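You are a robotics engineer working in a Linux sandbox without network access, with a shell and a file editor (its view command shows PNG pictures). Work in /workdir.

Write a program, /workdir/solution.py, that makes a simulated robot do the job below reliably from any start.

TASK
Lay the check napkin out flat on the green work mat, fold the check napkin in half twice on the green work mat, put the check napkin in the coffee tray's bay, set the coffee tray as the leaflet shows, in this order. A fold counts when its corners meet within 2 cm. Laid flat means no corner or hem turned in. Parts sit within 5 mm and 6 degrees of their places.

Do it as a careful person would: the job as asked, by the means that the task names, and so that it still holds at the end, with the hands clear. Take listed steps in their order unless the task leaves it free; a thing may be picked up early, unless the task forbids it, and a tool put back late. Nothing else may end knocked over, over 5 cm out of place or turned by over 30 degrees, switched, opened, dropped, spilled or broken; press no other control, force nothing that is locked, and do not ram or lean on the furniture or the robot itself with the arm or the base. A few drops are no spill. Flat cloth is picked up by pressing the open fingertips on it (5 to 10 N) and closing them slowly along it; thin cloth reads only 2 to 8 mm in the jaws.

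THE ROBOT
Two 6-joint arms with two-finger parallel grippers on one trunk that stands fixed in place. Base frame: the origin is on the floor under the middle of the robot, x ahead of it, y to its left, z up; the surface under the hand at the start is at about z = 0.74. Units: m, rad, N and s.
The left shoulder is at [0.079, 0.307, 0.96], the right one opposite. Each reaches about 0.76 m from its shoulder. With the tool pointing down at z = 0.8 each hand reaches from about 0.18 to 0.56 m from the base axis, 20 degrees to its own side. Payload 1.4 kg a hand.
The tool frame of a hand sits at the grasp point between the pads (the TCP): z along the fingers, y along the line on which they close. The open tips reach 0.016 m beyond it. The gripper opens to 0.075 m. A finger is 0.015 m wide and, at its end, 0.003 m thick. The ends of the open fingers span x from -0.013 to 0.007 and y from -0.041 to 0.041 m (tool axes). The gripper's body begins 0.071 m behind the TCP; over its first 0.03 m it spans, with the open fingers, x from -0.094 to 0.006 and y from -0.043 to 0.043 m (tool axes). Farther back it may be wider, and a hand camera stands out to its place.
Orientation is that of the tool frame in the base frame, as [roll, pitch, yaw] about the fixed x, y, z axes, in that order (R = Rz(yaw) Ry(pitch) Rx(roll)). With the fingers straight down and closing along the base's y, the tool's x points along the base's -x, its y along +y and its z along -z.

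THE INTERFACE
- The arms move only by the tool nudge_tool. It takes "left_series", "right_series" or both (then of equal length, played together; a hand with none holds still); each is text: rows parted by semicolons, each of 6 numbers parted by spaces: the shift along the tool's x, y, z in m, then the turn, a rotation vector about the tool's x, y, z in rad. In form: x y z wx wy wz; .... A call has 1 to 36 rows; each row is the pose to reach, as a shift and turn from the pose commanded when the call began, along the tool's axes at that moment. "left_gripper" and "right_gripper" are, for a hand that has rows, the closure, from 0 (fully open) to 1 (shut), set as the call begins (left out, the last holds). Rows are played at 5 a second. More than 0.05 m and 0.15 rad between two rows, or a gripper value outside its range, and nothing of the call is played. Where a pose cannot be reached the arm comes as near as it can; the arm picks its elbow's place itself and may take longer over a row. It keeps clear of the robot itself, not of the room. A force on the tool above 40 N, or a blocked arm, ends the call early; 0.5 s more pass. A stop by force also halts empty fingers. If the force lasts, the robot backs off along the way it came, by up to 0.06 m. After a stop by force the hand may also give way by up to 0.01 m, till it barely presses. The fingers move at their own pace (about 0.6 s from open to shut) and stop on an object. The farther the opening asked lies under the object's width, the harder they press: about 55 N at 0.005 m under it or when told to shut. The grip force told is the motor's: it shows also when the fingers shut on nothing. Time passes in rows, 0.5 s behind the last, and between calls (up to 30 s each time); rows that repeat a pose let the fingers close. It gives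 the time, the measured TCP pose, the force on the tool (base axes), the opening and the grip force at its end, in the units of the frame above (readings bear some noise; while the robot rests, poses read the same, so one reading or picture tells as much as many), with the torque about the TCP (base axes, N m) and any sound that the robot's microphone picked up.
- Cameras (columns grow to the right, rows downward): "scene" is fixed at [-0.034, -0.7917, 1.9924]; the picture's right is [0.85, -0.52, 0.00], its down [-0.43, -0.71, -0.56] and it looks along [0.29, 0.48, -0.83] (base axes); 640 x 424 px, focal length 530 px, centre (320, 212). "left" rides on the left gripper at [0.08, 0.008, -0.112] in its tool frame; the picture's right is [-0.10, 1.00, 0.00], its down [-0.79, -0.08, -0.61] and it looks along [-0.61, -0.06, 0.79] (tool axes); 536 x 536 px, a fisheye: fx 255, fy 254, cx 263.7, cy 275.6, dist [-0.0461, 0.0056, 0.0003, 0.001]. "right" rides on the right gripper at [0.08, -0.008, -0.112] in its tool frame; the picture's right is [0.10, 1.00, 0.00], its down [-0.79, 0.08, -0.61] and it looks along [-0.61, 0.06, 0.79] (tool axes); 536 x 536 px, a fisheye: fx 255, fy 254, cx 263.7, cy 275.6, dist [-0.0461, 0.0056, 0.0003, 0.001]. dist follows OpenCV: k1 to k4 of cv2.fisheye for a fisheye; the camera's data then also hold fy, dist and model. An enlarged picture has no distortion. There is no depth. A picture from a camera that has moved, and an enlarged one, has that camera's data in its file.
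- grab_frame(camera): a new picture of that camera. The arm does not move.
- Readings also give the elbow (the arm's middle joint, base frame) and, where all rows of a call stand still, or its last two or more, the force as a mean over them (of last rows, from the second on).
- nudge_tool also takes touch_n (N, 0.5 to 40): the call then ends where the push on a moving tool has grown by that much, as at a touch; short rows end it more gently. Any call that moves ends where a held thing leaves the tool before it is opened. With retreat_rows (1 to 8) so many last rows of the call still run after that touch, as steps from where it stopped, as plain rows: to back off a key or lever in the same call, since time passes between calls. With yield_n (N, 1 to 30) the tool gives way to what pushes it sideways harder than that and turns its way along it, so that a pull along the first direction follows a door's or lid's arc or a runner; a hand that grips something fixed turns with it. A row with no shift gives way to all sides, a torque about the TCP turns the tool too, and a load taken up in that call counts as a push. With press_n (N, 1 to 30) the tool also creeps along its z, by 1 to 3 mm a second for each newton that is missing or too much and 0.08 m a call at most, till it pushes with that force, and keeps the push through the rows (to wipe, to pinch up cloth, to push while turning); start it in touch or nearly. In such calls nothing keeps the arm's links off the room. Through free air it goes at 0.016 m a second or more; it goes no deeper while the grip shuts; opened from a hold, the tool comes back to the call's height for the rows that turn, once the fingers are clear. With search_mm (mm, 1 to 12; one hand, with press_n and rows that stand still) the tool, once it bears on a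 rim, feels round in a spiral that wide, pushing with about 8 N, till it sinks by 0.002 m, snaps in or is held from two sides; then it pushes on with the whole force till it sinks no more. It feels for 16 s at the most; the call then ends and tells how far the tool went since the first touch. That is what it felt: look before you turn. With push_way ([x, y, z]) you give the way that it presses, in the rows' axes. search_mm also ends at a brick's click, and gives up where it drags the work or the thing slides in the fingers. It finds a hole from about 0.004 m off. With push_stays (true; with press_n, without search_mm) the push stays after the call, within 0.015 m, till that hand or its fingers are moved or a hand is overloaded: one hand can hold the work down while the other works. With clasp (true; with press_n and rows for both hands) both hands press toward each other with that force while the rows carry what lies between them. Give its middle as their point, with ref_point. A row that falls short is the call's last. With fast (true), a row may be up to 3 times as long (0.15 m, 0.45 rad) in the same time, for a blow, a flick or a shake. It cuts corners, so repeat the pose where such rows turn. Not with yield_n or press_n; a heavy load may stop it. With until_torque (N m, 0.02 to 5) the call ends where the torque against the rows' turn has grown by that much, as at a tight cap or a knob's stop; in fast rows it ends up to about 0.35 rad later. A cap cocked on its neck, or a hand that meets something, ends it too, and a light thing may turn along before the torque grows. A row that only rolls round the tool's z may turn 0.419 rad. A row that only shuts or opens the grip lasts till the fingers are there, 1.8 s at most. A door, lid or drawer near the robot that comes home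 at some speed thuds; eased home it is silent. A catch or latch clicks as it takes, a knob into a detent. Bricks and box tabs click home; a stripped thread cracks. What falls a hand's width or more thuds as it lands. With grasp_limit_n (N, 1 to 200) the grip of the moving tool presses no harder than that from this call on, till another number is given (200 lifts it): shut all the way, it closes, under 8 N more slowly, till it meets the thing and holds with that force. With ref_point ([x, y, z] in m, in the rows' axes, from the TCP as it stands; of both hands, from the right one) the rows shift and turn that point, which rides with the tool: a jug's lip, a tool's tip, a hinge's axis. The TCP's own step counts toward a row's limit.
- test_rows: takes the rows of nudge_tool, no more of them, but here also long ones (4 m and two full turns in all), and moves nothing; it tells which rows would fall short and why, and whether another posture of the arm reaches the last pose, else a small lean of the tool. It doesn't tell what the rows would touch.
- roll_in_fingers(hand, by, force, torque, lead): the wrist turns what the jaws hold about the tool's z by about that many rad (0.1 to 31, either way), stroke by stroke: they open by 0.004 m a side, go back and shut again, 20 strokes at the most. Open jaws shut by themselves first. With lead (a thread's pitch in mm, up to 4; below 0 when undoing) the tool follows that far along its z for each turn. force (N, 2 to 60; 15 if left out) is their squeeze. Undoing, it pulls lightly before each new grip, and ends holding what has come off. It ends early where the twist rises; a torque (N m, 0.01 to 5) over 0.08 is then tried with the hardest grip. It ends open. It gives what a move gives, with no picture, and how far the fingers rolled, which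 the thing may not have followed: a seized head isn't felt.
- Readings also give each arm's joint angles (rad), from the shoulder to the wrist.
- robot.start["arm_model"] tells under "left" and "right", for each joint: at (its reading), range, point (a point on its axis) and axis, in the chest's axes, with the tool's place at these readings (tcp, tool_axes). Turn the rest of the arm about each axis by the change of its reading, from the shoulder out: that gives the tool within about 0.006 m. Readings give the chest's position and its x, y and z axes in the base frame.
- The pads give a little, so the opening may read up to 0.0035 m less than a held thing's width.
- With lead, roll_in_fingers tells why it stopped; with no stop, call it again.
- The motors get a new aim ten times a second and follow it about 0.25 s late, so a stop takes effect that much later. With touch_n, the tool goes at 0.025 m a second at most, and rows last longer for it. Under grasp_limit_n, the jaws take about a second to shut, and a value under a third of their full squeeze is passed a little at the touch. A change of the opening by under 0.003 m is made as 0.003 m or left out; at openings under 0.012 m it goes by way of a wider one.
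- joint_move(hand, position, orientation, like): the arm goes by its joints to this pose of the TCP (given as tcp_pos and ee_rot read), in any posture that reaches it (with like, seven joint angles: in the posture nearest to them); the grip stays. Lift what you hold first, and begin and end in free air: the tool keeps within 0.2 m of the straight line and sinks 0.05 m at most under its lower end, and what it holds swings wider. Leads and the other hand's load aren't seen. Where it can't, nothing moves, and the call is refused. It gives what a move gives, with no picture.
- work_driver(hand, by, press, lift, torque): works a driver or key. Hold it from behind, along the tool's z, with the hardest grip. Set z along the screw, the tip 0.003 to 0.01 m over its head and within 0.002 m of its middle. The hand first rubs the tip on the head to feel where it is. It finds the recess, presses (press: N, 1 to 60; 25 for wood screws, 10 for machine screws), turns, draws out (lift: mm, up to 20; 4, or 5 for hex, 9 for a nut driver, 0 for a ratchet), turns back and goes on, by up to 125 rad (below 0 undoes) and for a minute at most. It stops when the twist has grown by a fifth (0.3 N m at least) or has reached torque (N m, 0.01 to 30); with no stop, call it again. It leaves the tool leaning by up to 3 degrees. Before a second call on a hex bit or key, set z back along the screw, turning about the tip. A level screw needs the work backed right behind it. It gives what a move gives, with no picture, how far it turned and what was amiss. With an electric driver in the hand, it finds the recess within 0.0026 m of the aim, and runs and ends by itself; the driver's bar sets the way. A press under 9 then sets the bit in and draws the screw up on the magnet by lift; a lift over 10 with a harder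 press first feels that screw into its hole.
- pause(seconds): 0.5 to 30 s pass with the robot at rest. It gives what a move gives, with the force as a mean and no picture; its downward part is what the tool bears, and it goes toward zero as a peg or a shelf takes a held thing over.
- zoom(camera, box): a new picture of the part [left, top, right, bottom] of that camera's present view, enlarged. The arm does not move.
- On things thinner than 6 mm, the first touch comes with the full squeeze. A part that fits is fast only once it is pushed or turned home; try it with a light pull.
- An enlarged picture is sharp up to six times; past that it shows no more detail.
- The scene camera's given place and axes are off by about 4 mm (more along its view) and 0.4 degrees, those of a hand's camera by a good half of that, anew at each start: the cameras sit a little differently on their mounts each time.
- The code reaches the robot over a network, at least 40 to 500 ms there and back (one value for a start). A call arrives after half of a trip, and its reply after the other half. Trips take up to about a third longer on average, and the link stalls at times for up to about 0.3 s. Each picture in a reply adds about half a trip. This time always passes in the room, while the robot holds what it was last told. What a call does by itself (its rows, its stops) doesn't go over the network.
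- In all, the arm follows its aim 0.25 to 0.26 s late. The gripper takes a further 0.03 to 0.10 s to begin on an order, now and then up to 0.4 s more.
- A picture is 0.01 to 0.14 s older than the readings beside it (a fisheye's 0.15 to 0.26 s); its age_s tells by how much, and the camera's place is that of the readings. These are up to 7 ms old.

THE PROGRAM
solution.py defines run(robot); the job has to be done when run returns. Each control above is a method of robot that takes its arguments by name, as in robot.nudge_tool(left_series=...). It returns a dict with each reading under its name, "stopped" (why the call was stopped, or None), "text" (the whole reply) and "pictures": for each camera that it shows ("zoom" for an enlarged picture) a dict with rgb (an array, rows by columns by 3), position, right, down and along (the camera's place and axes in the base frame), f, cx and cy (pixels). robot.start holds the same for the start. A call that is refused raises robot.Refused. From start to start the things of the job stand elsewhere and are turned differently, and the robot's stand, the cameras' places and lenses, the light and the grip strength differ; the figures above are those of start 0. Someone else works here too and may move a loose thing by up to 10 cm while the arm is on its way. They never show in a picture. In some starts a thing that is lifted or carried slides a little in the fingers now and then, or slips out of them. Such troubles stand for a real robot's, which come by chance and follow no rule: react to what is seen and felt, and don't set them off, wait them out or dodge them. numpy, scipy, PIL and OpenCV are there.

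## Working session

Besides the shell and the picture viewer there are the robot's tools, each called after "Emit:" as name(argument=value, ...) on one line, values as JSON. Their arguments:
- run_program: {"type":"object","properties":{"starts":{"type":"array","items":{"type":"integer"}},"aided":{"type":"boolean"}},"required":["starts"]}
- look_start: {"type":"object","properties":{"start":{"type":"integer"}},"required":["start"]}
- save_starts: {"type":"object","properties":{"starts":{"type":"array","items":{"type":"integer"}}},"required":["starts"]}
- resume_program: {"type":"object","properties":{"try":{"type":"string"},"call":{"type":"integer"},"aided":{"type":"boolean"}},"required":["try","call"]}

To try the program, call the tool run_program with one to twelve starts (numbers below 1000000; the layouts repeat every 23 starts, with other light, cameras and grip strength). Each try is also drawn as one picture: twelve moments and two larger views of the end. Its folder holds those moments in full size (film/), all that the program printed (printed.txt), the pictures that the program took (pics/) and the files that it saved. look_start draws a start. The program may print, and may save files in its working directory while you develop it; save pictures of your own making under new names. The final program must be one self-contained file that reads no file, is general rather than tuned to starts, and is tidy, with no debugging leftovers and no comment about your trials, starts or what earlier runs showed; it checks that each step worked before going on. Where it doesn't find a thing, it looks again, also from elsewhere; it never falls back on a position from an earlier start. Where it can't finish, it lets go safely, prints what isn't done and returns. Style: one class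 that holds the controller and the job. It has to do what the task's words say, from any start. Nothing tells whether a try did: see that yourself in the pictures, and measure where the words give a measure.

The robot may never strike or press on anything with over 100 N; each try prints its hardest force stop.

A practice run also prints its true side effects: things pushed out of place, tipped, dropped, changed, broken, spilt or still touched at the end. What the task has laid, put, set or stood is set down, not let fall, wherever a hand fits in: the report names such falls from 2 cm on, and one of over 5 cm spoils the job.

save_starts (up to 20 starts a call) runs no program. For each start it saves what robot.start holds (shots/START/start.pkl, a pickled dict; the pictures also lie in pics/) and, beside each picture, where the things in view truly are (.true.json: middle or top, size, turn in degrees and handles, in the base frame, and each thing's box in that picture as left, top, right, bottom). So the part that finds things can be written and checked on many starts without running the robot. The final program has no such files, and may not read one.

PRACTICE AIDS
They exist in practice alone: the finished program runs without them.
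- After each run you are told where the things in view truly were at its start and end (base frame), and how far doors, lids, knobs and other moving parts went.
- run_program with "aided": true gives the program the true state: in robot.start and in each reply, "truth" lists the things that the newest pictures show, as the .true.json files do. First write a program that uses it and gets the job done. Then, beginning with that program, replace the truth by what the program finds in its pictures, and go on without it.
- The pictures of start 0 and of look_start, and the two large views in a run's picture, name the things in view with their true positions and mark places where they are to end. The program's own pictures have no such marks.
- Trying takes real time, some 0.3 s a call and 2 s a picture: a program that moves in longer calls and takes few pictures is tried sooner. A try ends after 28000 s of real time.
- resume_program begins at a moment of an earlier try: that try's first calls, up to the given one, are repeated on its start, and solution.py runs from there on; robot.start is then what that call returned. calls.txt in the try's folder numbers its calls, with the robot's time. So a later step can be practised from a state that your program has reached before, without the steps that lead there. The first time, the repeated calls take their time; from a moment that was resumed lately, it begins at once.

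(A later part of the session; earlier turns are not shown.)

```bash
cd /workdir; cat src/a_head.py src/z_run.py src/dev.py; cat mk.sh ex.py e_all.py e_cloth.py e_wing.py wing.sh
```

```text
"""Lay a napkin flat, fold it twice, put it in the coffee tray's bay and set the tray.

Lengths are in metres. Headings and leans given as plain numbers are in degrees. A hand's pose
is (place of the fingertips, tool axes), both in the base frame and corrected by the calibration.
"""
from itertools import permutations, product

import cv2
import numpy as np
from scipy.ndimage import binary_fill_holes, map_coordinates
from scipy.optimize import least_squares
from scipy.spatial.transform import Rotation

HANDS = ("left", "right")
SIDE = {"left": 1, "right": -1}
UP = np.array([0.0, 0.0, 1.0])
TABLE = 0.74
CLEAR = TABLE + 0.115           # fingertips at this height pass over everything on the mat
MAT_DEPTH = 0.51

# The arms.
TIP = 0.016                     # from the TCP to the fingertips
JAW = 0.075
JOINTS = [0, 1, 3, 4, 5, 6]     # the readings also list a joint that never moves
STIFFNESS = np.array([80.0, 80.0, 80.0, 10.0, 10.0, 10.0])
FRICTION_LAG = np.array([0.004, 0.013, 0.010, 0.008, 0.005, 0.007])
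# Balls (x, y, z, radius) that cover a hand, from the fingertips and in the tool's axes.
BULK = np.array([[-0.015, 0, -0.04, 0.028], [-0.065, 0, -0.085, 0.035], [-0.044, 0, -0.1, 0.055],
                 [-0.06, 0.035, -0.11, 0.035], [-0.06, -0.035, -0.11, 0.035], [-0.044, 0, -0.16, 0.045],
                 [-0.044, 0, -0.21, 0.055], [0.08, 0, -0.128, 0.028]])
TRUNK = 0.172                   # the hands keep ahead of this x
# How far off an arm may be: its joints, its fingertips at the home pose, its camera's mount.
ARM_SPREAD = np.array([0.008, 0.012, 0.016, 0.05, 0.025, 0.04] + [0.003] * 6)

# The coffee tray, in its own frame: x from its middle toward the cork insert.
TRAY_HALF = np.array([0.215, 0.125])
BAY = -0.095
BAY_HALF = np.array([0.11, 0.118])
BAY_FLOOR = TABLE + 0.006
CORK_TOP = TABLE + 0.018
RIM = np.array([0.2115, 0.1215])   # from the middle to the rim's crest
CORK_SPAN = (0.020, 0.209, 0.119)
HOLES = {"far left": (0.155, 0.075, 0.023), "far middle": (0.155, 0.0, 0.028),
         "far right": (0.155, -0.075, 0.023), "near left": (0.065, 0.075, 0.026),
         "near middle": (0.065, 0.0, 0.022), "near right": (0.065, -0.075, 0.026)}

# The crockery. A part's profile lists (height, radius) from its foot to its top. The pads
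# take it at the height of its grip, where it has its width.
CROCKERY_HALF = np.array([0.18, 0.095])
CROCKERY_FLOOR = TABLE + 0.005
PARTS = {
    "beaker": {"profile": [(0.002, 0.0242), (0.052, 0.0255)], "mouth": 0.0228, "grip": 0.038, "width": 0.05},
    "lid": {"profile": [(0.005, 0.0265), (0.01, 0.0268)], "mouth": 0, "grip": 0.023, "width": 0.015},
    "pot": {"profile": [(0.002, 0.0262), (0.05, 0.027)], "mouth": 0.0243, "grip": 0.037, "width": 0.054},
    "pourer": {"profile": [(0.002, 0.0203), (0.042, 0.021), (0.066, 0.0175)], "mouth": 0.0143,
               "grip": 0.036, "width": 0.042},
    "tumbler": {"profile": [(0.002, 0.0208), (0.075, 0.0225)], "mouth": 0, "grip": 0.045, "width": 0.044},
}
MOUTH_POINTS = 24
KNOB = 0.028                    # the lid's height with its knob
PLUG = 0.005                    # how far the lid sinks into the pot
LID_SEAT = 0.043                # and how high above the pot's foot it then lies
TAKE_GAP = 0.02                 # how much wider than a part the jaws are as they come down on it
SET_GAP = 0.011                 # and as they leave it
GRIP_FORCE = 35
SAG = 0.012                     # how far an arm may sink under a part's weight
# The leaflet's steps.
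SETTING = [("tumbler", "far right"), ("tumbler", "far left"), ("pot", "far middle"), ("lid", "far middle"),
           ("beaker", "near right"), ("beaker", "near left"), ("pourer", "near middle")]

NAPKIN = 0.328
CHECK = 0.0296                  # the period of its pattern
PINCH = 0.04                    # the jaws' opening that takes up one layer
STUB = 0.04                     # from a corner to a pinch on its hem; nearer, the corner curls
SCOOP = 0.054                   # the jaws' opening that takes all layers at an edge
PLEAT = 0.049                   # how much of the cloth they gather there
CELL = 0.002                    # of the maps in which it is measured

    # ------------------------------------------------------------ the job

    def return_tray(self):
        if self.tray[2] > 50:
            self.persist(self.slide_tray, "square", within=0.03)
        self.persist(self.slide_tray, "home")

    def do_job(self):
        """Go through the steps. After one that fails, only tidy up."""
        steps = [("find the trays", lambda: self.persist(self.survey)),
                 ("clear the mat", lambda: self.persist(self.clear_the_mat)),
                 ("fold the napkin and put it in the bay", self.do_napkin),
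                 ("set the coffee tray", self.set_the_tray)]
        while steps and self.attempt(steps[0][1]):
            del steps[0]
        undone = [name for name, _ in steps]
        if undone:
            self.let_loose()
            self.withdraw()
        if self.stations and not self.attempt(self.return_tray):
            undone.append("slide the coffee tray back")
            self.let_loose()
        self.withdraw()
        print("Not done: " + "; ".join(undone) if undone else "The job is done.")


def run(robot):
    CoffeeJob(robot).do_job()

import pickle, time
np.set_printoptions(precision=4,suppress=True,linewidth=170)
A=np.array
class Tap:
    def __init__(s,robot,job): s.r=robot; s.job=job; s.start=robot.start; s.Refused=getattr(robot,'Refused',Exception); s.n=0
    def __getattr__(s,name):
        def f(**k):
            r=getattr(s.r,name)(**k); s.n+=1
            if r.get('truth') is not None: s.job.truth=r['truth']
            return r
        return f
class Dev(CoffeeJob):
    def __init__(s,robot):
        s.logf=open('log.txt','w'); s.t0=time.time(); s.truth=robot.start.get('truth'); s.nv=0
        CoffeeJob.__init__(s,Tap(robot,s))
    def pr(s,*a): print(*a,file=s.logf,flush=True)
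    def play(s,series,opening=None,**o):
        import sys
        f=sys._getframe(1); names=[]
        while f and len(names)<3:
            if f.f_code.co_name not in('move','travel','<lambda>'): names.append(f.f_code.co_name)
            f=f.f_back
        try: CoffeeJob.play(s,series,opening,**o)
        except Trouble as e:
            s.pr('TROUBLE',e,[(k,v) for k,v in s.reply.items() if 'out of reach' in k]); raise
        finally:
            for h in series:
                p,R=s.pose(h)
                s.pr(' ','<'.join(names[:2]),'c%d'%s.robot.n,'t',s.reply['clock'],int(time.time()-s.t0),h[0],p.round(3),'err',((p-s.goal[h][0])*1000).round(0),'F',s.reply[h+'_contact_force'],'w',s.width(h),s.reply[h+'_grip_force'])
    def look(s,camera):
        v=CoffeeJob.look(s,camera); s.nv+=1
        import sys
        d={k:x for k,x in v.items() if k!='rgb'}; d['truth']=s.truth; d['by']=sys._getframe(1).f_code.co_name; d['png']=cv2.imencode('.png',v['rgb'])[1]; d['widths']={h:s.width(h) for h in HANDS}; d['poses']={h:s.pose(h) for h in HANDS}
        pickle.dump(d,open('view%03d.pkl'%s.nv,'wb')); s.pr('  view',s.nv,camera,d['by'])
        return v
    def sight_tray(s,view,guess=None):
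        t=time.process_time(); r=CoffeeJob.sight_tray(s,view,guess)
        s.pr('SIGHT',view['camera'],s.tray.round(4) if r else None,len(s.trays),[np.r_[np.degrees(s.arms[h]['error'][:6]),1000*s.arms[h]['error'][6:]].round(1).tolist() for h in HANDS],'cpu %.1f'%(time.process_time()-t)); return r
    def thing(s,n):
        t=s.truth['things'] if isinstance(s.truth,dict) else s.truth
        return [x for x in t if x['name']==n][0]
    def nap(s,tag=''):
        n=[x for x in (s.truth['things'] if isinstance(s.truth,dict) else s.truth or []) if x['name']=='check napkin']
        if not n: return np.zeros((0,3))
        n=n[0]; s.pr('NAP',tag,n['own_corners'],n['lies_open'],n['top_z']); return np.array(n['own_corners'])

    def save(s,tag):
        d={k:v for k,v in s.__dict__.items() if k not in('robot','logf','reply','t0')}; d['calls']=s.robot.n
        pickle.dump(d,open('state_%s.pkl'%tag,'wb')); s.pr('SAVED',tag,'call',s.robot.n,'clock',s.reply['clock'])
    def top(s,hand,place,tag='',z=1.04,back=0.12,turn=0):
        s.travel({hand:s.viewpoint(hand,A(place),z,back,turn)},hold=1); v=s.look(hand)
        im=from_above(v,grid(place,0.27,0.001),TABLE+0.002)[::-1,::-1,::-1].astype(np.uint8).copy()
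        C=s.nap(tag)
        for i,c in enumerate(C): cv2.putText(im,str(i),(int(270-(c[1]-place[1])*1000)-4,int(270-(c[0]-place[0])*1000)+4),0,0.45,(255,0,0),1)
        cv2.imwrite('top%03d_%s.png'%(s.nv,tag),im); return C
    P={}
    def snap(s,tag):
        for h in s.P.get('snap',()):
            im=s.robot.grab_frame(camera=h)['pictures'][h]['rgb']; s.ns=getattr(s,'ns',0)+1
            cv2.imwrite('snap%03d_%s_%s.png'%(s.ns,h[0],tag),im[110:340,130:400,::-1])
    def find_napkin(s):
        n=CoffeeJob.find_napkin(s); C=s.nap('look')
        im=cv2.resize(np.ascontiguousarray(n['rgb'][::-1,::-1,::-1]).astype(np.uint8),None,fx=1.5,fy=1.5); top=n['places'][-1,-1]
        px=lambda p:tuple(int(x) for x in np.rint(((top-A(p)[:2])[::-1]/CELL+.5)*1.5-.5))
        for i,c in enumerate(C): cv2.putText(im,str(i),px(c+A([-.005,.005,0])),0,0.45,(255,0,0),1)
        s.im=im; s.top_=top; s.imname='top%03d.png'%s.nv; cv2.imwrite(s.imname,im); s.save('v%d'%s.nv); return n
    def pinch(s,napkin,grips,*a,**k):
        px=lambda p:tuple(int(x) for x in np.rint(((s.top_-A(p)[:2])[::-1]/CELL+.5)*1.5-.5))
        for p,h,*l in grips.values():
            for sg in(1,-1): cv2.line(s.im,px(p+sg*.02*way(h+90)-.006*way(h)),px(p+sg*.02*way(h+90)+.01*way(h)),(0,0,0),2)
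        cv2.imwrite(s.imname,s.im); return CoffeeJob.pinch(s,napkin,grips,*a,**k)
def resumed(robot,path):
    s=Dev.__new__(Dev); s.__dict__.update(pickle.load(open(path,'rb'))); s.logf=open('log.txt','w'); s.t0=time.time()
    s.robot=Tap(robot,s); s.robot.n=s.calls; s.reply=robot.start; s.__dict__.setdefault('tried',[]); s.__dict__.setdefault('last_step',[])
    for arm in s.arms.values(): arm.setdefault('pressing',False)
    if 'home' not in s.arms['left']:
        for h,arm in s.arms.items(): arm['error']=np.zeros(12); arm['home']=inverse(arm,[0.35,0.3*SIDE[h],0.9],pointing(0))[0]
        s.calibrate(); s.calibrate(); s.mounts={h:(A([0.0804,0.0079*SIDE[h],-0.128]),None) for h in HANDS}
    return s
def variant():
    import glob
    return max(int(f.split('/')[-1][:3]) for f in glob.glob('/workdir/runs/*'))
def lay4(j,tag):
    n=[x for x in (j.truth['things'] if isinstance(j.truth,dict) else j.truth or []) if x['name']=='check napkin']
    if not n: return
    C=A(n[0]['own_corners']); D=length(C[:,None]-C)[np.triu_indices(4,1)]
    j.pr('L',tag,'open',n[0]['lies_open'],'y',(1000*(C[:,1]-C[1,1])).round().astype(int).tolist(),'x',(1000*(C[:,0]-C[1,0])).round().astype(int).tolist(),'z',(1000*(C[:,2]-TABLE)).round().astype(int).tolist(),'D',np.sort(1000*D).round().astype(int).tolist(),'top %d'%(1000*(n[0]['top_z']-TABLE)),'hz %d'%(1000*(j.pose('right')[0][2]-TABLE)),'t',j.reply['clock'])
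Dev.lay4=lay4
def truth_parts(t):
    t=t['things'] if isinstance(t,dict) else t
    return [(x['name'].split()[-1],A([*x['centre'][:2],x['foot_top_z'][0]]),x) for x in t if x['name'].split()[-1] in PARTS]
def note(j,tag,kind,miss):
    out=''
    if j.truth:
        try:
            if tag.startswith('close'):
                p=min([p for kk,p,x in truth_parts(j.truth) if kk==kind],key=lambda p:length(p-miss)); miss=miss-p
            else:
                k=j.thing('coffee tray'); T=A([*k['centre'][:2],k['yaw']+90]); seat=seat_of(T,*SETTING[j.done-(tag=='set')])
                p,x=min([(p,x) for kk,p,x in truth_parts(j.truth) if kk==kind],key=lambda r:length(r[0]-seat)); out='true %s tilt %s'%((1000*(p-seat)).round(0),x['tilt'])
        except Exception as e: out=repr(e)
    j.pr('N',tag,kind,(1000*miss).round(1),out,'F',j.reply['left_contact_force'],'w',j.width('left'))
Dev.note=note
def found(j,r):
    T=truth_parts(j.truth) if j.truth else []
    j.pr('FOUND',*['%s %.2f/%d'%(k[:3],s,min(999,1000*min([length(q[:2]-p[:2]) for kk,q,_ in T if kk==k]+[9]))) for s,k,p in r])
Dev.found=found
def snap_set(j,kind):
    if j.truth: j.look('left'); j.note('set',kind,np.zeros(3))
Dev.snap_set=snap_set
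def layout(j):
    import json
    c=A(j.thing('crockery tray')['centre'][:2])
    def at(s):
        t=json.load(open(f'/workdir/shots/{s}/pics/000_scene.true.json'))['things']
        return A([x for x in t if x['name']=='crockery tray'][0]['centre'][:2])
    return min(range(23),key=lambda s:length(at(s)-c))

def quad_note(j,n):
    corners,short,stray=quadrangle(n); sides=np.sort(length(corners-np.roll(corners,1,0)))
    j.pr("QUAD area %.3f"%n["area"],"short",(1000*short).round().astype(int).tolist(),"stray %.0f"%(1000*stray),"sides",(1000*sides).round().astype(int).tolist(),'skew %.0f'%(1000*skew_of(n)),'last',j.last_step,j.in_vain)
Dev.quad_note=quad_note
def bay_note(j,n):
    j.lay4('bay'); j.save('bay%d'%j.nv)
    if n:
        quad_note(j,n); j.pr('L bay at',(1000*(unplaced(j.tray,n['middle'])-[BAY,0])).round(),folds_in(n,0.014,j.closed_corner))
        rgb=n['rgb'].copy(); rgb[grown(n['mask'],.002)&~n['mask']]=(0,0,255)
        cv2.imwrite('top%03d.png'%j.nv,cv2.resize(np.ascontiguousarray(rgb[::-1,::-1,::-1]).astype(np.uint8),None,fx=2,fy=2))
Dev.bay_note=bay_note
Dev.carry_note=lambda j,tag:j.lay4(tag)
def failed(j,e):
    import traceback
    j.pr('FAILED',e,'' if isinstance(e,Trouble) else 'BUG '+traceback.format_exc()[-900:])
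Dev.failed=failed
#!/bin/bash
# usage: mk.sh experiment.py
cat src/?_*.py | sed '/^def run(robot)/,$d' > solution.py; cat src/dev.py $1 >> solution.py; python3 -m py_compile solution.py
def begin(robot):
    j=Dev(robot); j.survey(); j.clear_the_mat(); return j
def guarded(j,f):
    try: f()
    except Exception as e:
        import traceback; j.pr('END',traceback.format_exc()[-900:])
def run(robot):
    j=Dev(robot); j.P={'steps':16,'snap':[]}
    guarded(j,j.do_job); j.lay4('end')
def run(robot):
    j=Dev(robot); j.P={'steps':9,'snap':[]}
    guarded(j,lambda:(j.survey(),j.clear_the_mat(),j.do_napkin())); j.lay4('end')
def from_state(robot):
    t=robot.start['clock']
    for d,v in STATES:
        l=[x for x in open(f'/workdir/runs/{d}/log.txt') if x.startswith(f'SAVED {v} ')][0]
        if abs(float(l.split()[-1])-t+0.4)<0.6: break
    j=resumed(robot,f'/workdir/runs/{d}/state_{v}.pkl'); j.truth=robot.start.get('truth'); j.pr('L from',d,v,t)
    return j
def side(j,tag,at):
    if not hasattr(j,'sv'): j.sv=j.look('scene')
    p=project(j.sv,at_height(at,TABLE)[None])[0].astype(int)
    im=j.robot.zoom(camera='scene',box=[int(p[0]-66),int(p[1]-56),int(p[0]+66),int(p[1]+56)])['pictures']['zoom']['rgb']; j.ns=getattr(j,'ns',0)+1
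    cv2.imwrite('snap%03d_z_%s.png'%(j.ns,tag),cv2.resize(im[...,::-1],(405,345),interpolation=cv2.INTER_AREA)); j.lay4(tag)
def wrist(j,tag):
    im=j.robot.grab_frame(camera='right')['pictures']['right']['rgb']; j.ns=getattr(j,'ns',0)+1
    cv2.imwrite('snap%03d_r_%s.png'%(j.ns,tag),cv2.resize(im[20:390,50:484,::-1],(405,345),interpolation=cv2.INTER_AREA)); j.lay4(tag)
def carry(self,napkin,look=True):
        P=self.P
        hand, inset, hitch, z = "right", 0.02, P.get('hitch',0.135), P.get('z',0.034)
        corners = quadrangle(napkin)[0]
        first = (corners @ way(self.closed_corner)).argmax()
        heading = heading_of(corners[first - 2] - corners[first])
        grips = {hand: (corners[first] + inset * way(heading), heading, 0)}
        self.hover(grips, 0.05)
        self.pinch(napkin, grips)
        pivot = self.goal[hand][0][:2] + hitch * way(heading)
        back, bay = self.tray[2] + 135, placed(self.tray, [BAY, 0])
        inside = placed(self.tray, [BAY - 0.008, -0.003])       # the napkin trails toward the cork
        end = inside - (NAPKIN / 8 ** 0.5 - inset) * way(back)
        def towing(place, z, heading):
            return standing(place, z, min(heading, heading_of(place - self.shoulder(hand)) + 109))
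        swing = [(share, heading + share * (back + P.get('over',0) - heading)) for share in np.linspace(1 / 6, 1, 6)]
        path = [towing(pivot - (hitch + np.interp(share,*P.get('tow',([0,1],[0,.02])))) * way(turned), np.interp(share,*P.get('zs',([0,1],[.012,z]))), turned+np.interp(share,*P.get('lag',([0,1],[0,0]))))
                for share, turned in swing]
        path += [towing(place, z, back) for place in (bay + 0.12 * way(back), inside + 0.03 * way(back), end + 0.02 * way(back))]
        path += [towing(end, 0.016, back)]
        self.stowed=True; self.pr('L',P)
        for i,(a,b) in enumerate(P.get('parts',((0,4),(4,6),(6,7),(7,10)))):
            self.move({hand: path[a:b]}, pace=P.get('pace',0.019)); wrist(self,'s%d'%b)
STATES=[('113_start78','v29'),('112_start62','v57')]
def run(robot):
    j=from_state(robot); j.P=PARAMS
    guarded(j,lambda:carry(j,j.read_napkin(j.look('right'),j.napkin_at)))
#!/bin/bash
(cat ex.py e_wing.py; echo "PARAMS=dict($1)") > e10.py && ./mk.sh e10.py; date
```

```bash
cd /workdir; sed -n 260,306p src/l_cloth.py; cat src/d_napkin.py
```

```text
            place = end + SIDE[hand] * span / 2 * way(90)
            down[hand] = place, *(self.stance(hand, place, [(0, 0), (-10 * SIDE[hand], 10)], (TABLE, TABLE + 0.05)) or (0, 45))
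        self.lay(grips, start, end, 0.32, span, max(lean for _, _, lean in down.values()) - 10,
                 swing=(0.02, 0.026))
        self.press_on_cloth(down)
        self.work_jaws(down, 0, PINCH + 0.002, {hand: SIDE[hand] * way(90) for hand in HANDS})
        self.snap("ironed")
        self.move({hand: self.raised(hand) for hand in HANDS})

    def spread_by_sides(self, napkin):
        """Lift the napkin by both sides and lay it down double, the top half the longer. Both
        halves hang free and are drawn out, which undoes what is turned in at their hems."""
        line, grips = 90 + weave_heading(napkin), {}
        near, far = np.percentile((napkin["outline"] - napkin["middle"]) @ way(line - 90), [15, 85])
        crease = napkin["middle"] + (far - NAPKIN / 2 - 0.038) * way(line - 90)
        drop = np.clip(1.5 * NAPKIN + 0.038 - (far - near), 0.215, 0.25)
        for hand in HANDS:
            places = crease + SIDE[hand] * np.arange(0, 0.2, CELL)[:, None] * way(line)
            heading = line + 90 + 90 * SIDE[hand]
            grips[hand] = places[np.flatnonzero(np.r_[True, pinchable(napkin, places[1:], heading)])[-1]], heading, 10
        if not self.has_room(grips):
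            raise Trouble("the napkin's sides are out of reach")
        self.hover(grips, PINCH)
        self.pinch(napkin, grips)
        self.lay(grips, self.work + [drop + 0.085, 0], self.work, drop, self.hang(grips, drop + 0.035), -25)
        self.let_go(0.02)

    def turn_napkin(self, napkin, angle):
        """Turn the napkin under two fingertips and slide it to the work place."""
        def fingertips(middle, radius, turned, z):
            return {hand: standing(middle + SIDE[hand] * radius * way(90 + turned), z, turned - 20 * SIDE[hand])
                    for hand in HANDS}

        start, end = napkin["middle"], self.work + [NAPKIN / 2, 0]
        detour = np.array([min(end[0], self.mat_edge + 0.23), end[1]]) - (start + end) / 2
        angle = np.clip(1.12 * angle, -115, 115)        # the cloth falls behind
        radii = np.arange(0.09, 0.161, 0.005)
        depths = [looked_up(napkin, "depth", start + side * radii[:, None] * way(90 - angle / 2)) for side in (-1, 1)]
        radius = radii[np.minimum(*depths) > 0.025].max(initial=0.09)
        push = dict.fromkeys(HANDS, -7 * UP)
        self.travel(fingertips(start, radius, -angle / 2, 0.035), opening=dict.fromkeys(HANDS, 0))
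        self.move(fingertips(start, radius, -angle / 2, 0.002), pace=0.012, push=push)
        path = [fingertips(start + share * (end - start) + np.sin(np.pi * share) * detour, radius,
                           (share - 0.5) * angle, 0.002) for share in np.linspace(0.125, 1, 8)]
        self.move({hand: [poses[hand] for poses in path] for hand in HANDS}, pace=0.018, push=push)
        self.move({hand: self.raised(hand) for hand in HANDS})


# ---------------------------------------------------------------- finding the napkin

def disc(radius):
    size = 2 * int(round(radius / CELL)) + 1
    return cv2.getStructuringElement(cv2.MORPH_ELLIPSE, (size, size))


def grown(mask, radius):
    """The mask grown by a radius, or shrunk where that is negative."""
    change = cv2.dilate if radius > 0 else cv2.erode
    return change(mask.astype(np.uint8), disc(abs(radius))) > 0


def blurred(image, sigma):
    return cv2.GaussianBlur(image.astype(np.float32), (0, 0), sigma / CELL)


def unhidden(view, points):
    """Which points lie in the picture and clear of the camera's own gripper."""
    pixels = project(view, points)
    free = ((pixels > 0) & (pixels < np.array(view["rgb"].shape[1::-1]) - 1)).all(-1)
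    if "hand" in view:
        tip, axes = view["hand"]
        eye = (view["position"] - tip) @ axes
        rays = (points - view["position"]) @ axes
        x, y, _ = np.moveaxis(eye + rays * (-eye[2] / np.maximum(rays[..., 2:], 1e-3)), -1, 0)
        beside = np.abs(y) - view["opening"] / 2
        past = 0.009 - x
        free &= (past < 0) | (beside > 0.006 + 0.7 * past) | ((beside < -0.004 - 0.1 * past) & (past < 0.1))
    return free


def trimmed(rgb, rough):
    """A rough mask of the cloth, filled in and cut back to where the light falls to half."""
    rough = binary_fill_holes(grown(grown(rough, 0.004), -0.004))
    halfway = sum(change(rgb[..., 0], disc(0.008)) for change in (cv2.erode, cv2.dilate)) / 2
    return blurred(binary_fill_holes(grown(rough, -0.004) | (rough & (rgb[..., 0] > halfway))), 0.002) > 0.5


def cloth_mask(rgb, free):
    """The largest patch of red and white check on the green mat. It may go on behind what hides it."""
    green = free & (greenness(rgb) > 0.06)
    if green.sum() < 500:
        return np.zeros_like(free)
    red, blue = (tint - np.median(tint[green]) for tint in tints(rgb))
    light = free * rgb[..., 0] / np.median(rgb[green, 0])
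    vivid = np.interp(np.percentile(rgb[green, 0], 90), [150, 200, 225], [1, 0.35, 0.2])    # glare washes out the red
    spots = (red - blurred(np.clip(red, 0.25 * vivid, 1), 0.008) > 0.1 * vivid) & (red > 0.2 + 0.3 * vivid)
    spots = grown(grown(spots & (red + 2 * blue > 0.4) & (light > 0.55), -0.002), 0.002)
    white = (light > 1 + 0.35 * vivid) | (free & (rgb[..., 0] > 245))
    rough = grown(spots, 0.026) & (red > 0.12) & (white | ((light > 0.5) & (red > 0.3)))
    solid = grown(grown(rough, -0.004), 0.004)
    count, labels = cv2.connectedComponents((solid | (grown(~free, 0.004) & grown(solid, 0.026))).astype(np.uint8))
    votes = np.bincount(labels[spots], minlength=count + 1)[1:]
    if votes.max() < 40:
        return np.zeros_like(free)
    return trimmed(rgb, rough & grown(solid & (labels == 1 + votes.argmax()), 0.008))


def within(pose, half, places):
    """Which places lie in a rectangle of these half sides."""
    return (np.abs(unplaced(pose, places)) < half).all(-1)


def weave_of(rgb, mask, places):
    """A complex field: its angle is four times the weave's heading, its size tells how plain
    the check is there (near one where the cloth lies flat)."""
    weight = blurred(mask, 0.016) + 1e-3
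    red = tints(rgb)[0]
    red = mask * (red - blurred(mask * red, 0.016) / weight)
    headings = np.arange(0, 180, 7.5)
    phases = [2 * np.pi / CHECK * places @ way(heading) for heading in headings]
    waves = np.array([np.hypot(blurred(red * np.cos(p), 0.016), blurred(red * np.sin(p), 0.016)) for p in phases])
    pairs = waves[:12] * waves[12:]
    field = np.tensordot(np.exp(4j * np.radians(headings[:12])), pairs, 1)
    return field / (0.55 * blurred(red ** 2, 0.016) * weight + 1e-6)


def read_napkin(view, middle, off_limits, half=0.29):
    """What a view shows of the napkin round a place, or None. Off_limits lists rectangles."""
    places = grid(middle, half, CELL)
    rgb = from_above(view, places, TABLE + 0.002)
    free = unhidden(view, at_height(places, TABLE))
    for pose, sides in off_limits:
        free &= ~within(pose, sides, places)
    return described(places, rgb, free, cloth_mask(rgb, free) & free)


def read_bay(view, tray):
    """What a view shows of the napkin within the rim of the dark bay, or None."""
    middle = placed(tray, [BAY, 0])
    places = grid(middle, 0.19, CELL)
    rgb = from_above(view, places, BAY_FLOOR + 0.006)
    free = within(np.r_[middle, tray[2]], BAY_HALF, places) & unhidden(view, at_height(places, BAY_FLOOR))
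    cork = np.percentile(rgb[within(np.r_[placed(tray, [0.04, 0]), tray[2]], (0.015, 0.1), places), 0], 70)
    light, red = free & (rgb[..., 0] > 0.5 * cork), tints(rgb)[0]
    spots = grown(grown(light & (red - blurred(red, 0.008) > 0.1) & (red > 0.3), -0.002), 0.002)
    return described(places, rgb, free, trimmed(rgb, light & grown(spots, 0.026)))


def described(places, rgb, free, mask):
    """The maps and measures of the cloth in a mask, or None where there is hardly any."""
    contours = cv2.findContours(mask.astype(np.uint8), cv2.RETR_EXTERNAL, cv2.CHAIN_APPROX_NONE)[0]
    if mask.sum() * CELL ** 2 < 0.003:
        return None
    cells = max(contours, key=len)[:, 0, ::-1]
    free[[0, -1]] = free[:, [0, -1]] = False
    return {"places": places, "rgb": rgb, "free": free, "mask": mask, "outline": places[tuple(cells.T)],
            "cut": grown(~free, 0.004)[tuple(cells.T)], "middle": places[mask].mean(0),
            "area": mask.sum() * (CELL / NAPKIN) ** 2, "weave": weave_of(rgb, mask, places),
            "depth": cv2.distanceTransform(mask.astype(np.uint8), cv2.DIST_L2, 5) * CELL - CELL / 2}


def looked_up(napkin, name, places):
    """The values of one of the napkin's maps at places."""
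    cells = np.rint((places - napkin["places"][0, 0]) / CELL).astype(int)
    return napkin[name][tuple(np.moveaxis(np.clip(cells, 0, len(napkin["mask"]) - 1), -1, 0))]


def pinchable(napkin, places, heading):
    """At which places both fingertips of a hand with this heading come down on the cloth."""
    feet = placed(np.r_[0, 0, heading], list(product((-0.006, 0.01), (-PINCH / 2, PINCH / 2))))
    return looked_up(napkin, "depth", places[:, None] + feet).min(1) > 0.005


def weave_heading(napkin):
    """The heading of the napkin's threads that lies nearest to zero."""
    return np.degrees(np.angle(napkin["weave"][napkin["mask"]].mean())) / 4


def best_turn(napkin):
    """The turn after which the two neatest opposite hems lie at the sides, and the worst one near."""
    heading = weave_heading(napkin)
    band = np.array(list(product(np.linspace(0.12, 0.16, 9), np.linspace(-0.16, 0.16, 33))))
    neat = {}
    for side in (0, 90, 180, 270):
        places = placed(np.r_[napkin["middle"], heading + side], band)
        plain = (looked_up(napkin, "weave", places) * np.exp(-4j * np.radians(heading))).real
        neat[side] = np.mean(looked_up(napkin, "mask", places) * (0.5 + np.minimum(plain, 0.5)))
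    merits = {turn: neat[(90 - turn) % 360] + neat[(270 - turn) % 360] + 0.3 * (neat[-turn % 360] - neat[(180 - turn) % 360])
              for turn in (0, 90, -90) if abs(turn - heading) < 110}
    return max(merits, key=merits.get) - heading


def turn_to_hem(napkin, again):
    """The turn that brings the best hem to the far side. Again tells that the one there was just used."""
    options = [(0, 0)]
    for worth, ((start, _), (end, _)) in hems_of(napkin):
        angle = wrap(90 - heading_of(end - start))
        if abs(angle) < 135 and length(end - start) > 0.205:
            there = abs(angle) < 50
            options.append((500 * worth - 0.12 * abs(angle) - (25 * again if there else 8), 0 if there else angle))
    return max(options)[1]


def tips_of(napkin):
    """The outline's outer vertices, anticlockwise."""
    hull = cv2.convexHull(napkin["outline"].astype(np.float32))
    return cv2.approxPolyDP(hull, 0.007, True)[:, 0].astype(float)


def hems_of(napkin, inset=0.008):
    """Stretches of the outline along which the cloth lies flat with its weave running that way.
    Gives the worth of each and, near its two ends, a place to pinch and the hem's heading there;
    the cloth lies to the left of that heading."""
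    hems, outline = [], napkin["outline"]
    for start, end in permutations(tips_of(napkin), 2):
        span, along = length(end - start), unit(end - start)
        inward = along @ about_z(-90)[:2, :2]
        ahead, deep = (outline - start) @ along, (outline - start) @ inward
        if not 0.6 * NAPKIN < span < 1.15 * NAPKIN or deep.min() < -0.04:
            continue
        run = np.arange(0, span, CELL)
        line = start + run[:, None] * along
        depths = np.arange(-0.042, 0.04, CELL / 2)
        begins = depths[looked_up(napkin, "mask", line[:, None] + depths[:, None] * inward).argmax(1)]
        edge = line + np.convolve(np.pad(begins, 10, "edge"), np.full(21, 1 / 21), "valid")[:, None] * inward
        headings = heading_of(np.gradient(edge, axis=0))
        weave = looked_up(napkin, "weave", edge + 0.02 * inward) * np.exp(-4j * np.radians(headings))
        fit = (weave / np.maximum(np.abs(weave), 0.6)).real - 0.04 * np.maximum(np.abs(wrap(headings - heading_of(along))) - 12, 0)
        # The sides that meet the hem tell where its corners are, even if these are turned in.
        first, last = (2 * outermost(ahead[deep < 0.045]) - outermost(ahead[deep < 0.09]) for outermost in (np.min, np.max))
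        wanted = np.array([min(first, 0) + STUB, max(last, span) - STUB])
        ends = np.where((run > 0.02) & (run < span - 0.02), np.minimum(fit, 0.5) - 15 * np.abs(run - wanted[:, None]), -9).argmax(1)
        if fit[ends].min() > 0 and ends[1] - ends[0] > 0.16 / CELL:
            reach = run[ends[1]] - run[ends[0]] - np.abs(run[ends] - wanted).sum()
            worth = reach * (min(fit[ends].min(), 0.6) + np.maximum(fit, 0).mean()) / 1.6
            hems.append((worth, [(edge[i] + inset * inward, headings[i] + np.degrees(np.angle(weave[i])) / 4) for i in ends]))
    return sorted(hems, key=lambda hem: -hem[0])


def quadrangle(napkin):
    """The four corners (anticlockwise) where the outline's sides meet, how far the cloth falls
    short of each, and how far the outline strays from its sides."""
    outline = napkin["outline"]
    corners = cv2.boxPoints(cv2.minAreaRect(outline.astype(np.float32))).astype(float)
    corners = corners[np.argsort(heading_of(corners - corners.mean(0)))]
    for _ in range(2):
        sides = np.roll(corners, -1, 0) - corners
        normals = unit(sides) @ about_z(90)[:2, :2]
        offsets = outline[:, None] - corners
        off, run = (offsets * normals).sum(2), (offsets * unit(sides)).sum(2)
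        inner = (run > 0.02) & (run < length(sides) - 0.02) & (np.abs(off).argmin(1)[:, None] == range(4))
        if inner.sum(0).min() < 8:
            return corners, np.ones(4), 1.0
        lines = np.array([cv2.fitLine(outline[own].astype(np.float32), cv2.DIST_L1, 0, 1e-4, 1e-4)[:, 0]
                          for own in inner.T], float)
        normals = lines[:, :2] @ about_z(90)[:2, :2]
        levels = (normals * lines[:, 2:]).sum(1)
        corners = np.array([np.linalg.lstsq(normals[[i - 1, i]], levels[[i - 1, i]], rcond=None)[0] for i in range(4)])
    return corners, length(outline[:, None] - corners).min(0), np.abs(off[inner]).max()


def folds_in(napkin, slack, closed_corner):
    """How many even folds the napkin's outline shows, or None where it isn't neat. Layers that lie
    askew blunt the corners and make the outline too large."""
    corners, short, stray = quadrangle(napkin)
    sides = length(corners - np.roll(corners, 1, 0))
    if max(short.max(), stray) < 0.0105 and np.abs(sides - NAPKIN - 0.004).max() < 0.014 and napkin["area"] > 0.99:
        return 0
    excess = np.sort(sides) - (NAPKIN + 0.003) / np.array([2, 2, 1, 1])
    if max(short.max(), excess.max()) < 0.0135 + slack and max(stray, -excess.min()) < 0.015 + slack:
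        return 1 if stagger_of(napkin) < 0.0055 + slack else None
    excess = sides - (NAPKIN + 0.003) / 2
    meeting = (corners @ way(closed_corner)).argmin()
    apart = short[meeting] + max(excess[meeting], excess[meeting - 3], 0)
    if max(apart, short.max(), stray, *np.abs(excess)) < 0.0175 + slack:
        return 2
    return None


def skew_of(napkin):
    """How much longer the diagonal from the near right corner is than the other one."""
    corners = quadrangle(napkin)[0]
    first = (corners @ way(135)).argmax()
    return length(corners[first - 1] - corners[first - 3]) - length(corners[first] - corners[first - 2])


def pattern_of(napkin, mask):
    """The check's red and white within a mask, as values above and below zero."""
    red = tints(napkin["rgb"])[0]
    return mask * (red - blurred(mask * red, 0.016) / (blurred(mask, 0.016) + 1e-3))


def stripe_heading(napkin, about):
    """The heading, near a given one, in which the check's stripes follow one another."""
    mask = napkin["depth"] > 0.006
    headings = about + np.arange(-8, 8.01, 0.1)
    waves = np.exp(-2j * np.pi / CHECK * way(headings) @ napkin["places"][mask].T)
    return headings[np.abs(waves @ pattern_of(napkin, mask)[mask]).argmax()]


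def stagger_of(napkin):
    """How far the doubled napkin's top hem lies to the left of the one under it. Its stripes
    tell: they then cross the fold askew."""
    corners = quadrangle(napkin)[0]
    first = (corners @ way(135)).argmax()
    fold = heading_of(corners[first] - corners[first - 3])
    return NAPKIN * np.radians(stripe_heading(napkin, fold) - fold)


def side_middles(napkin):
    corners = quadrangle(napkin)[0]
    return (corners + np.roll(corners, 1, 0)) / 2


def halving_thread(napkin, heading):
    """Both ends, the right one first, of the thread that halves the napkin and runs about this
    way. It is followed by the pattern, so that skew and wrinkles don't mislead."""
    places, rate = napkin["places"], 2 * np.pi / CHECK
    across = way(stripe_heading(napkin, heading + 90))
    wave = pattern_of(napkin, napkin["mask"]) * np.exp(-1j * rate * places @ across)
    wave = (blurred(wave.real, 0.016) + 1j * blurred(wave.imag, 0.016)) / wave.sum()
    counted = {**napkin, "count": places @ across + np.angle(wave) / rate}
    outline = napkin["outline"]
    count = looked_up(counted, "count", outline)
    aside = (outline - napkin["middle"]) @ way(heading)
    ahead = (outline - napkin["middle"]) @ across
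    half = np.mean([np.median(count[(np.abs(aside) < 0.09) & (side * ahead > 0)]) for side in (-1, 1)])
    return [outline[(side * aside > 0) & (np.abs(count - half) < 0.008)].mean(0) for side in (-1, 1)]


def shift_between(before, after, place, guess, reach):
    """How far the cloth round a place lies shifted in a later reading, within a reach of a guess,
    and the share that fits."""
    def marks(napkin, places):
        red = tints(looked_up(napkin, "rgb", places))[0]
        mask = looked_up(napkin, "mask", places)
        return (mask * (1 + 0.25 * np.tanh((red - np.median(red[mask])) / 0.15)) if mask.any() else mask).astype(np.float32)

    guess = np.rint(guess / CELL) * CELL
    small, large = grid(place, 0.19, CELL), grid(place + guess, 0.19 + reach, CELL)
    old, new = marks(before, small), marks(after, large)
    old_free, new_free = (looked_up(n, "free", p).astype(np.float32) for n, p in ((before, small), (after, large)))
    weight = old_free * (0.06 + np.exp(-(length(small - place) / 0.07) ** 2)).astype(np.float32)
    squares, overlap, count = (cv2.matchTemplate(a * new_free, b * weight, cv2.TM_CCORR) for a, b in
                               ((new ** 2, 1), (new, old), (1, old ** 2)))
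    shifts = grid((0, 0), reach, CELL)
    fit = 2 * overlap / (squares + count + 0.02 * (weight * old ** 2).sum() + 1e-6)
    merit = fit - length(shifts) ** 2 * 10
    near = np.maximum(merit - merit.max() + 0.004, 0) * (length(shifts - shifts.reshape(-1, 2)[merit.argmax()]) < 0.005)
    return guess + np.tensordot(near, shifts, 2) / near.sum(), fit.flat[merit.argmax()]
```

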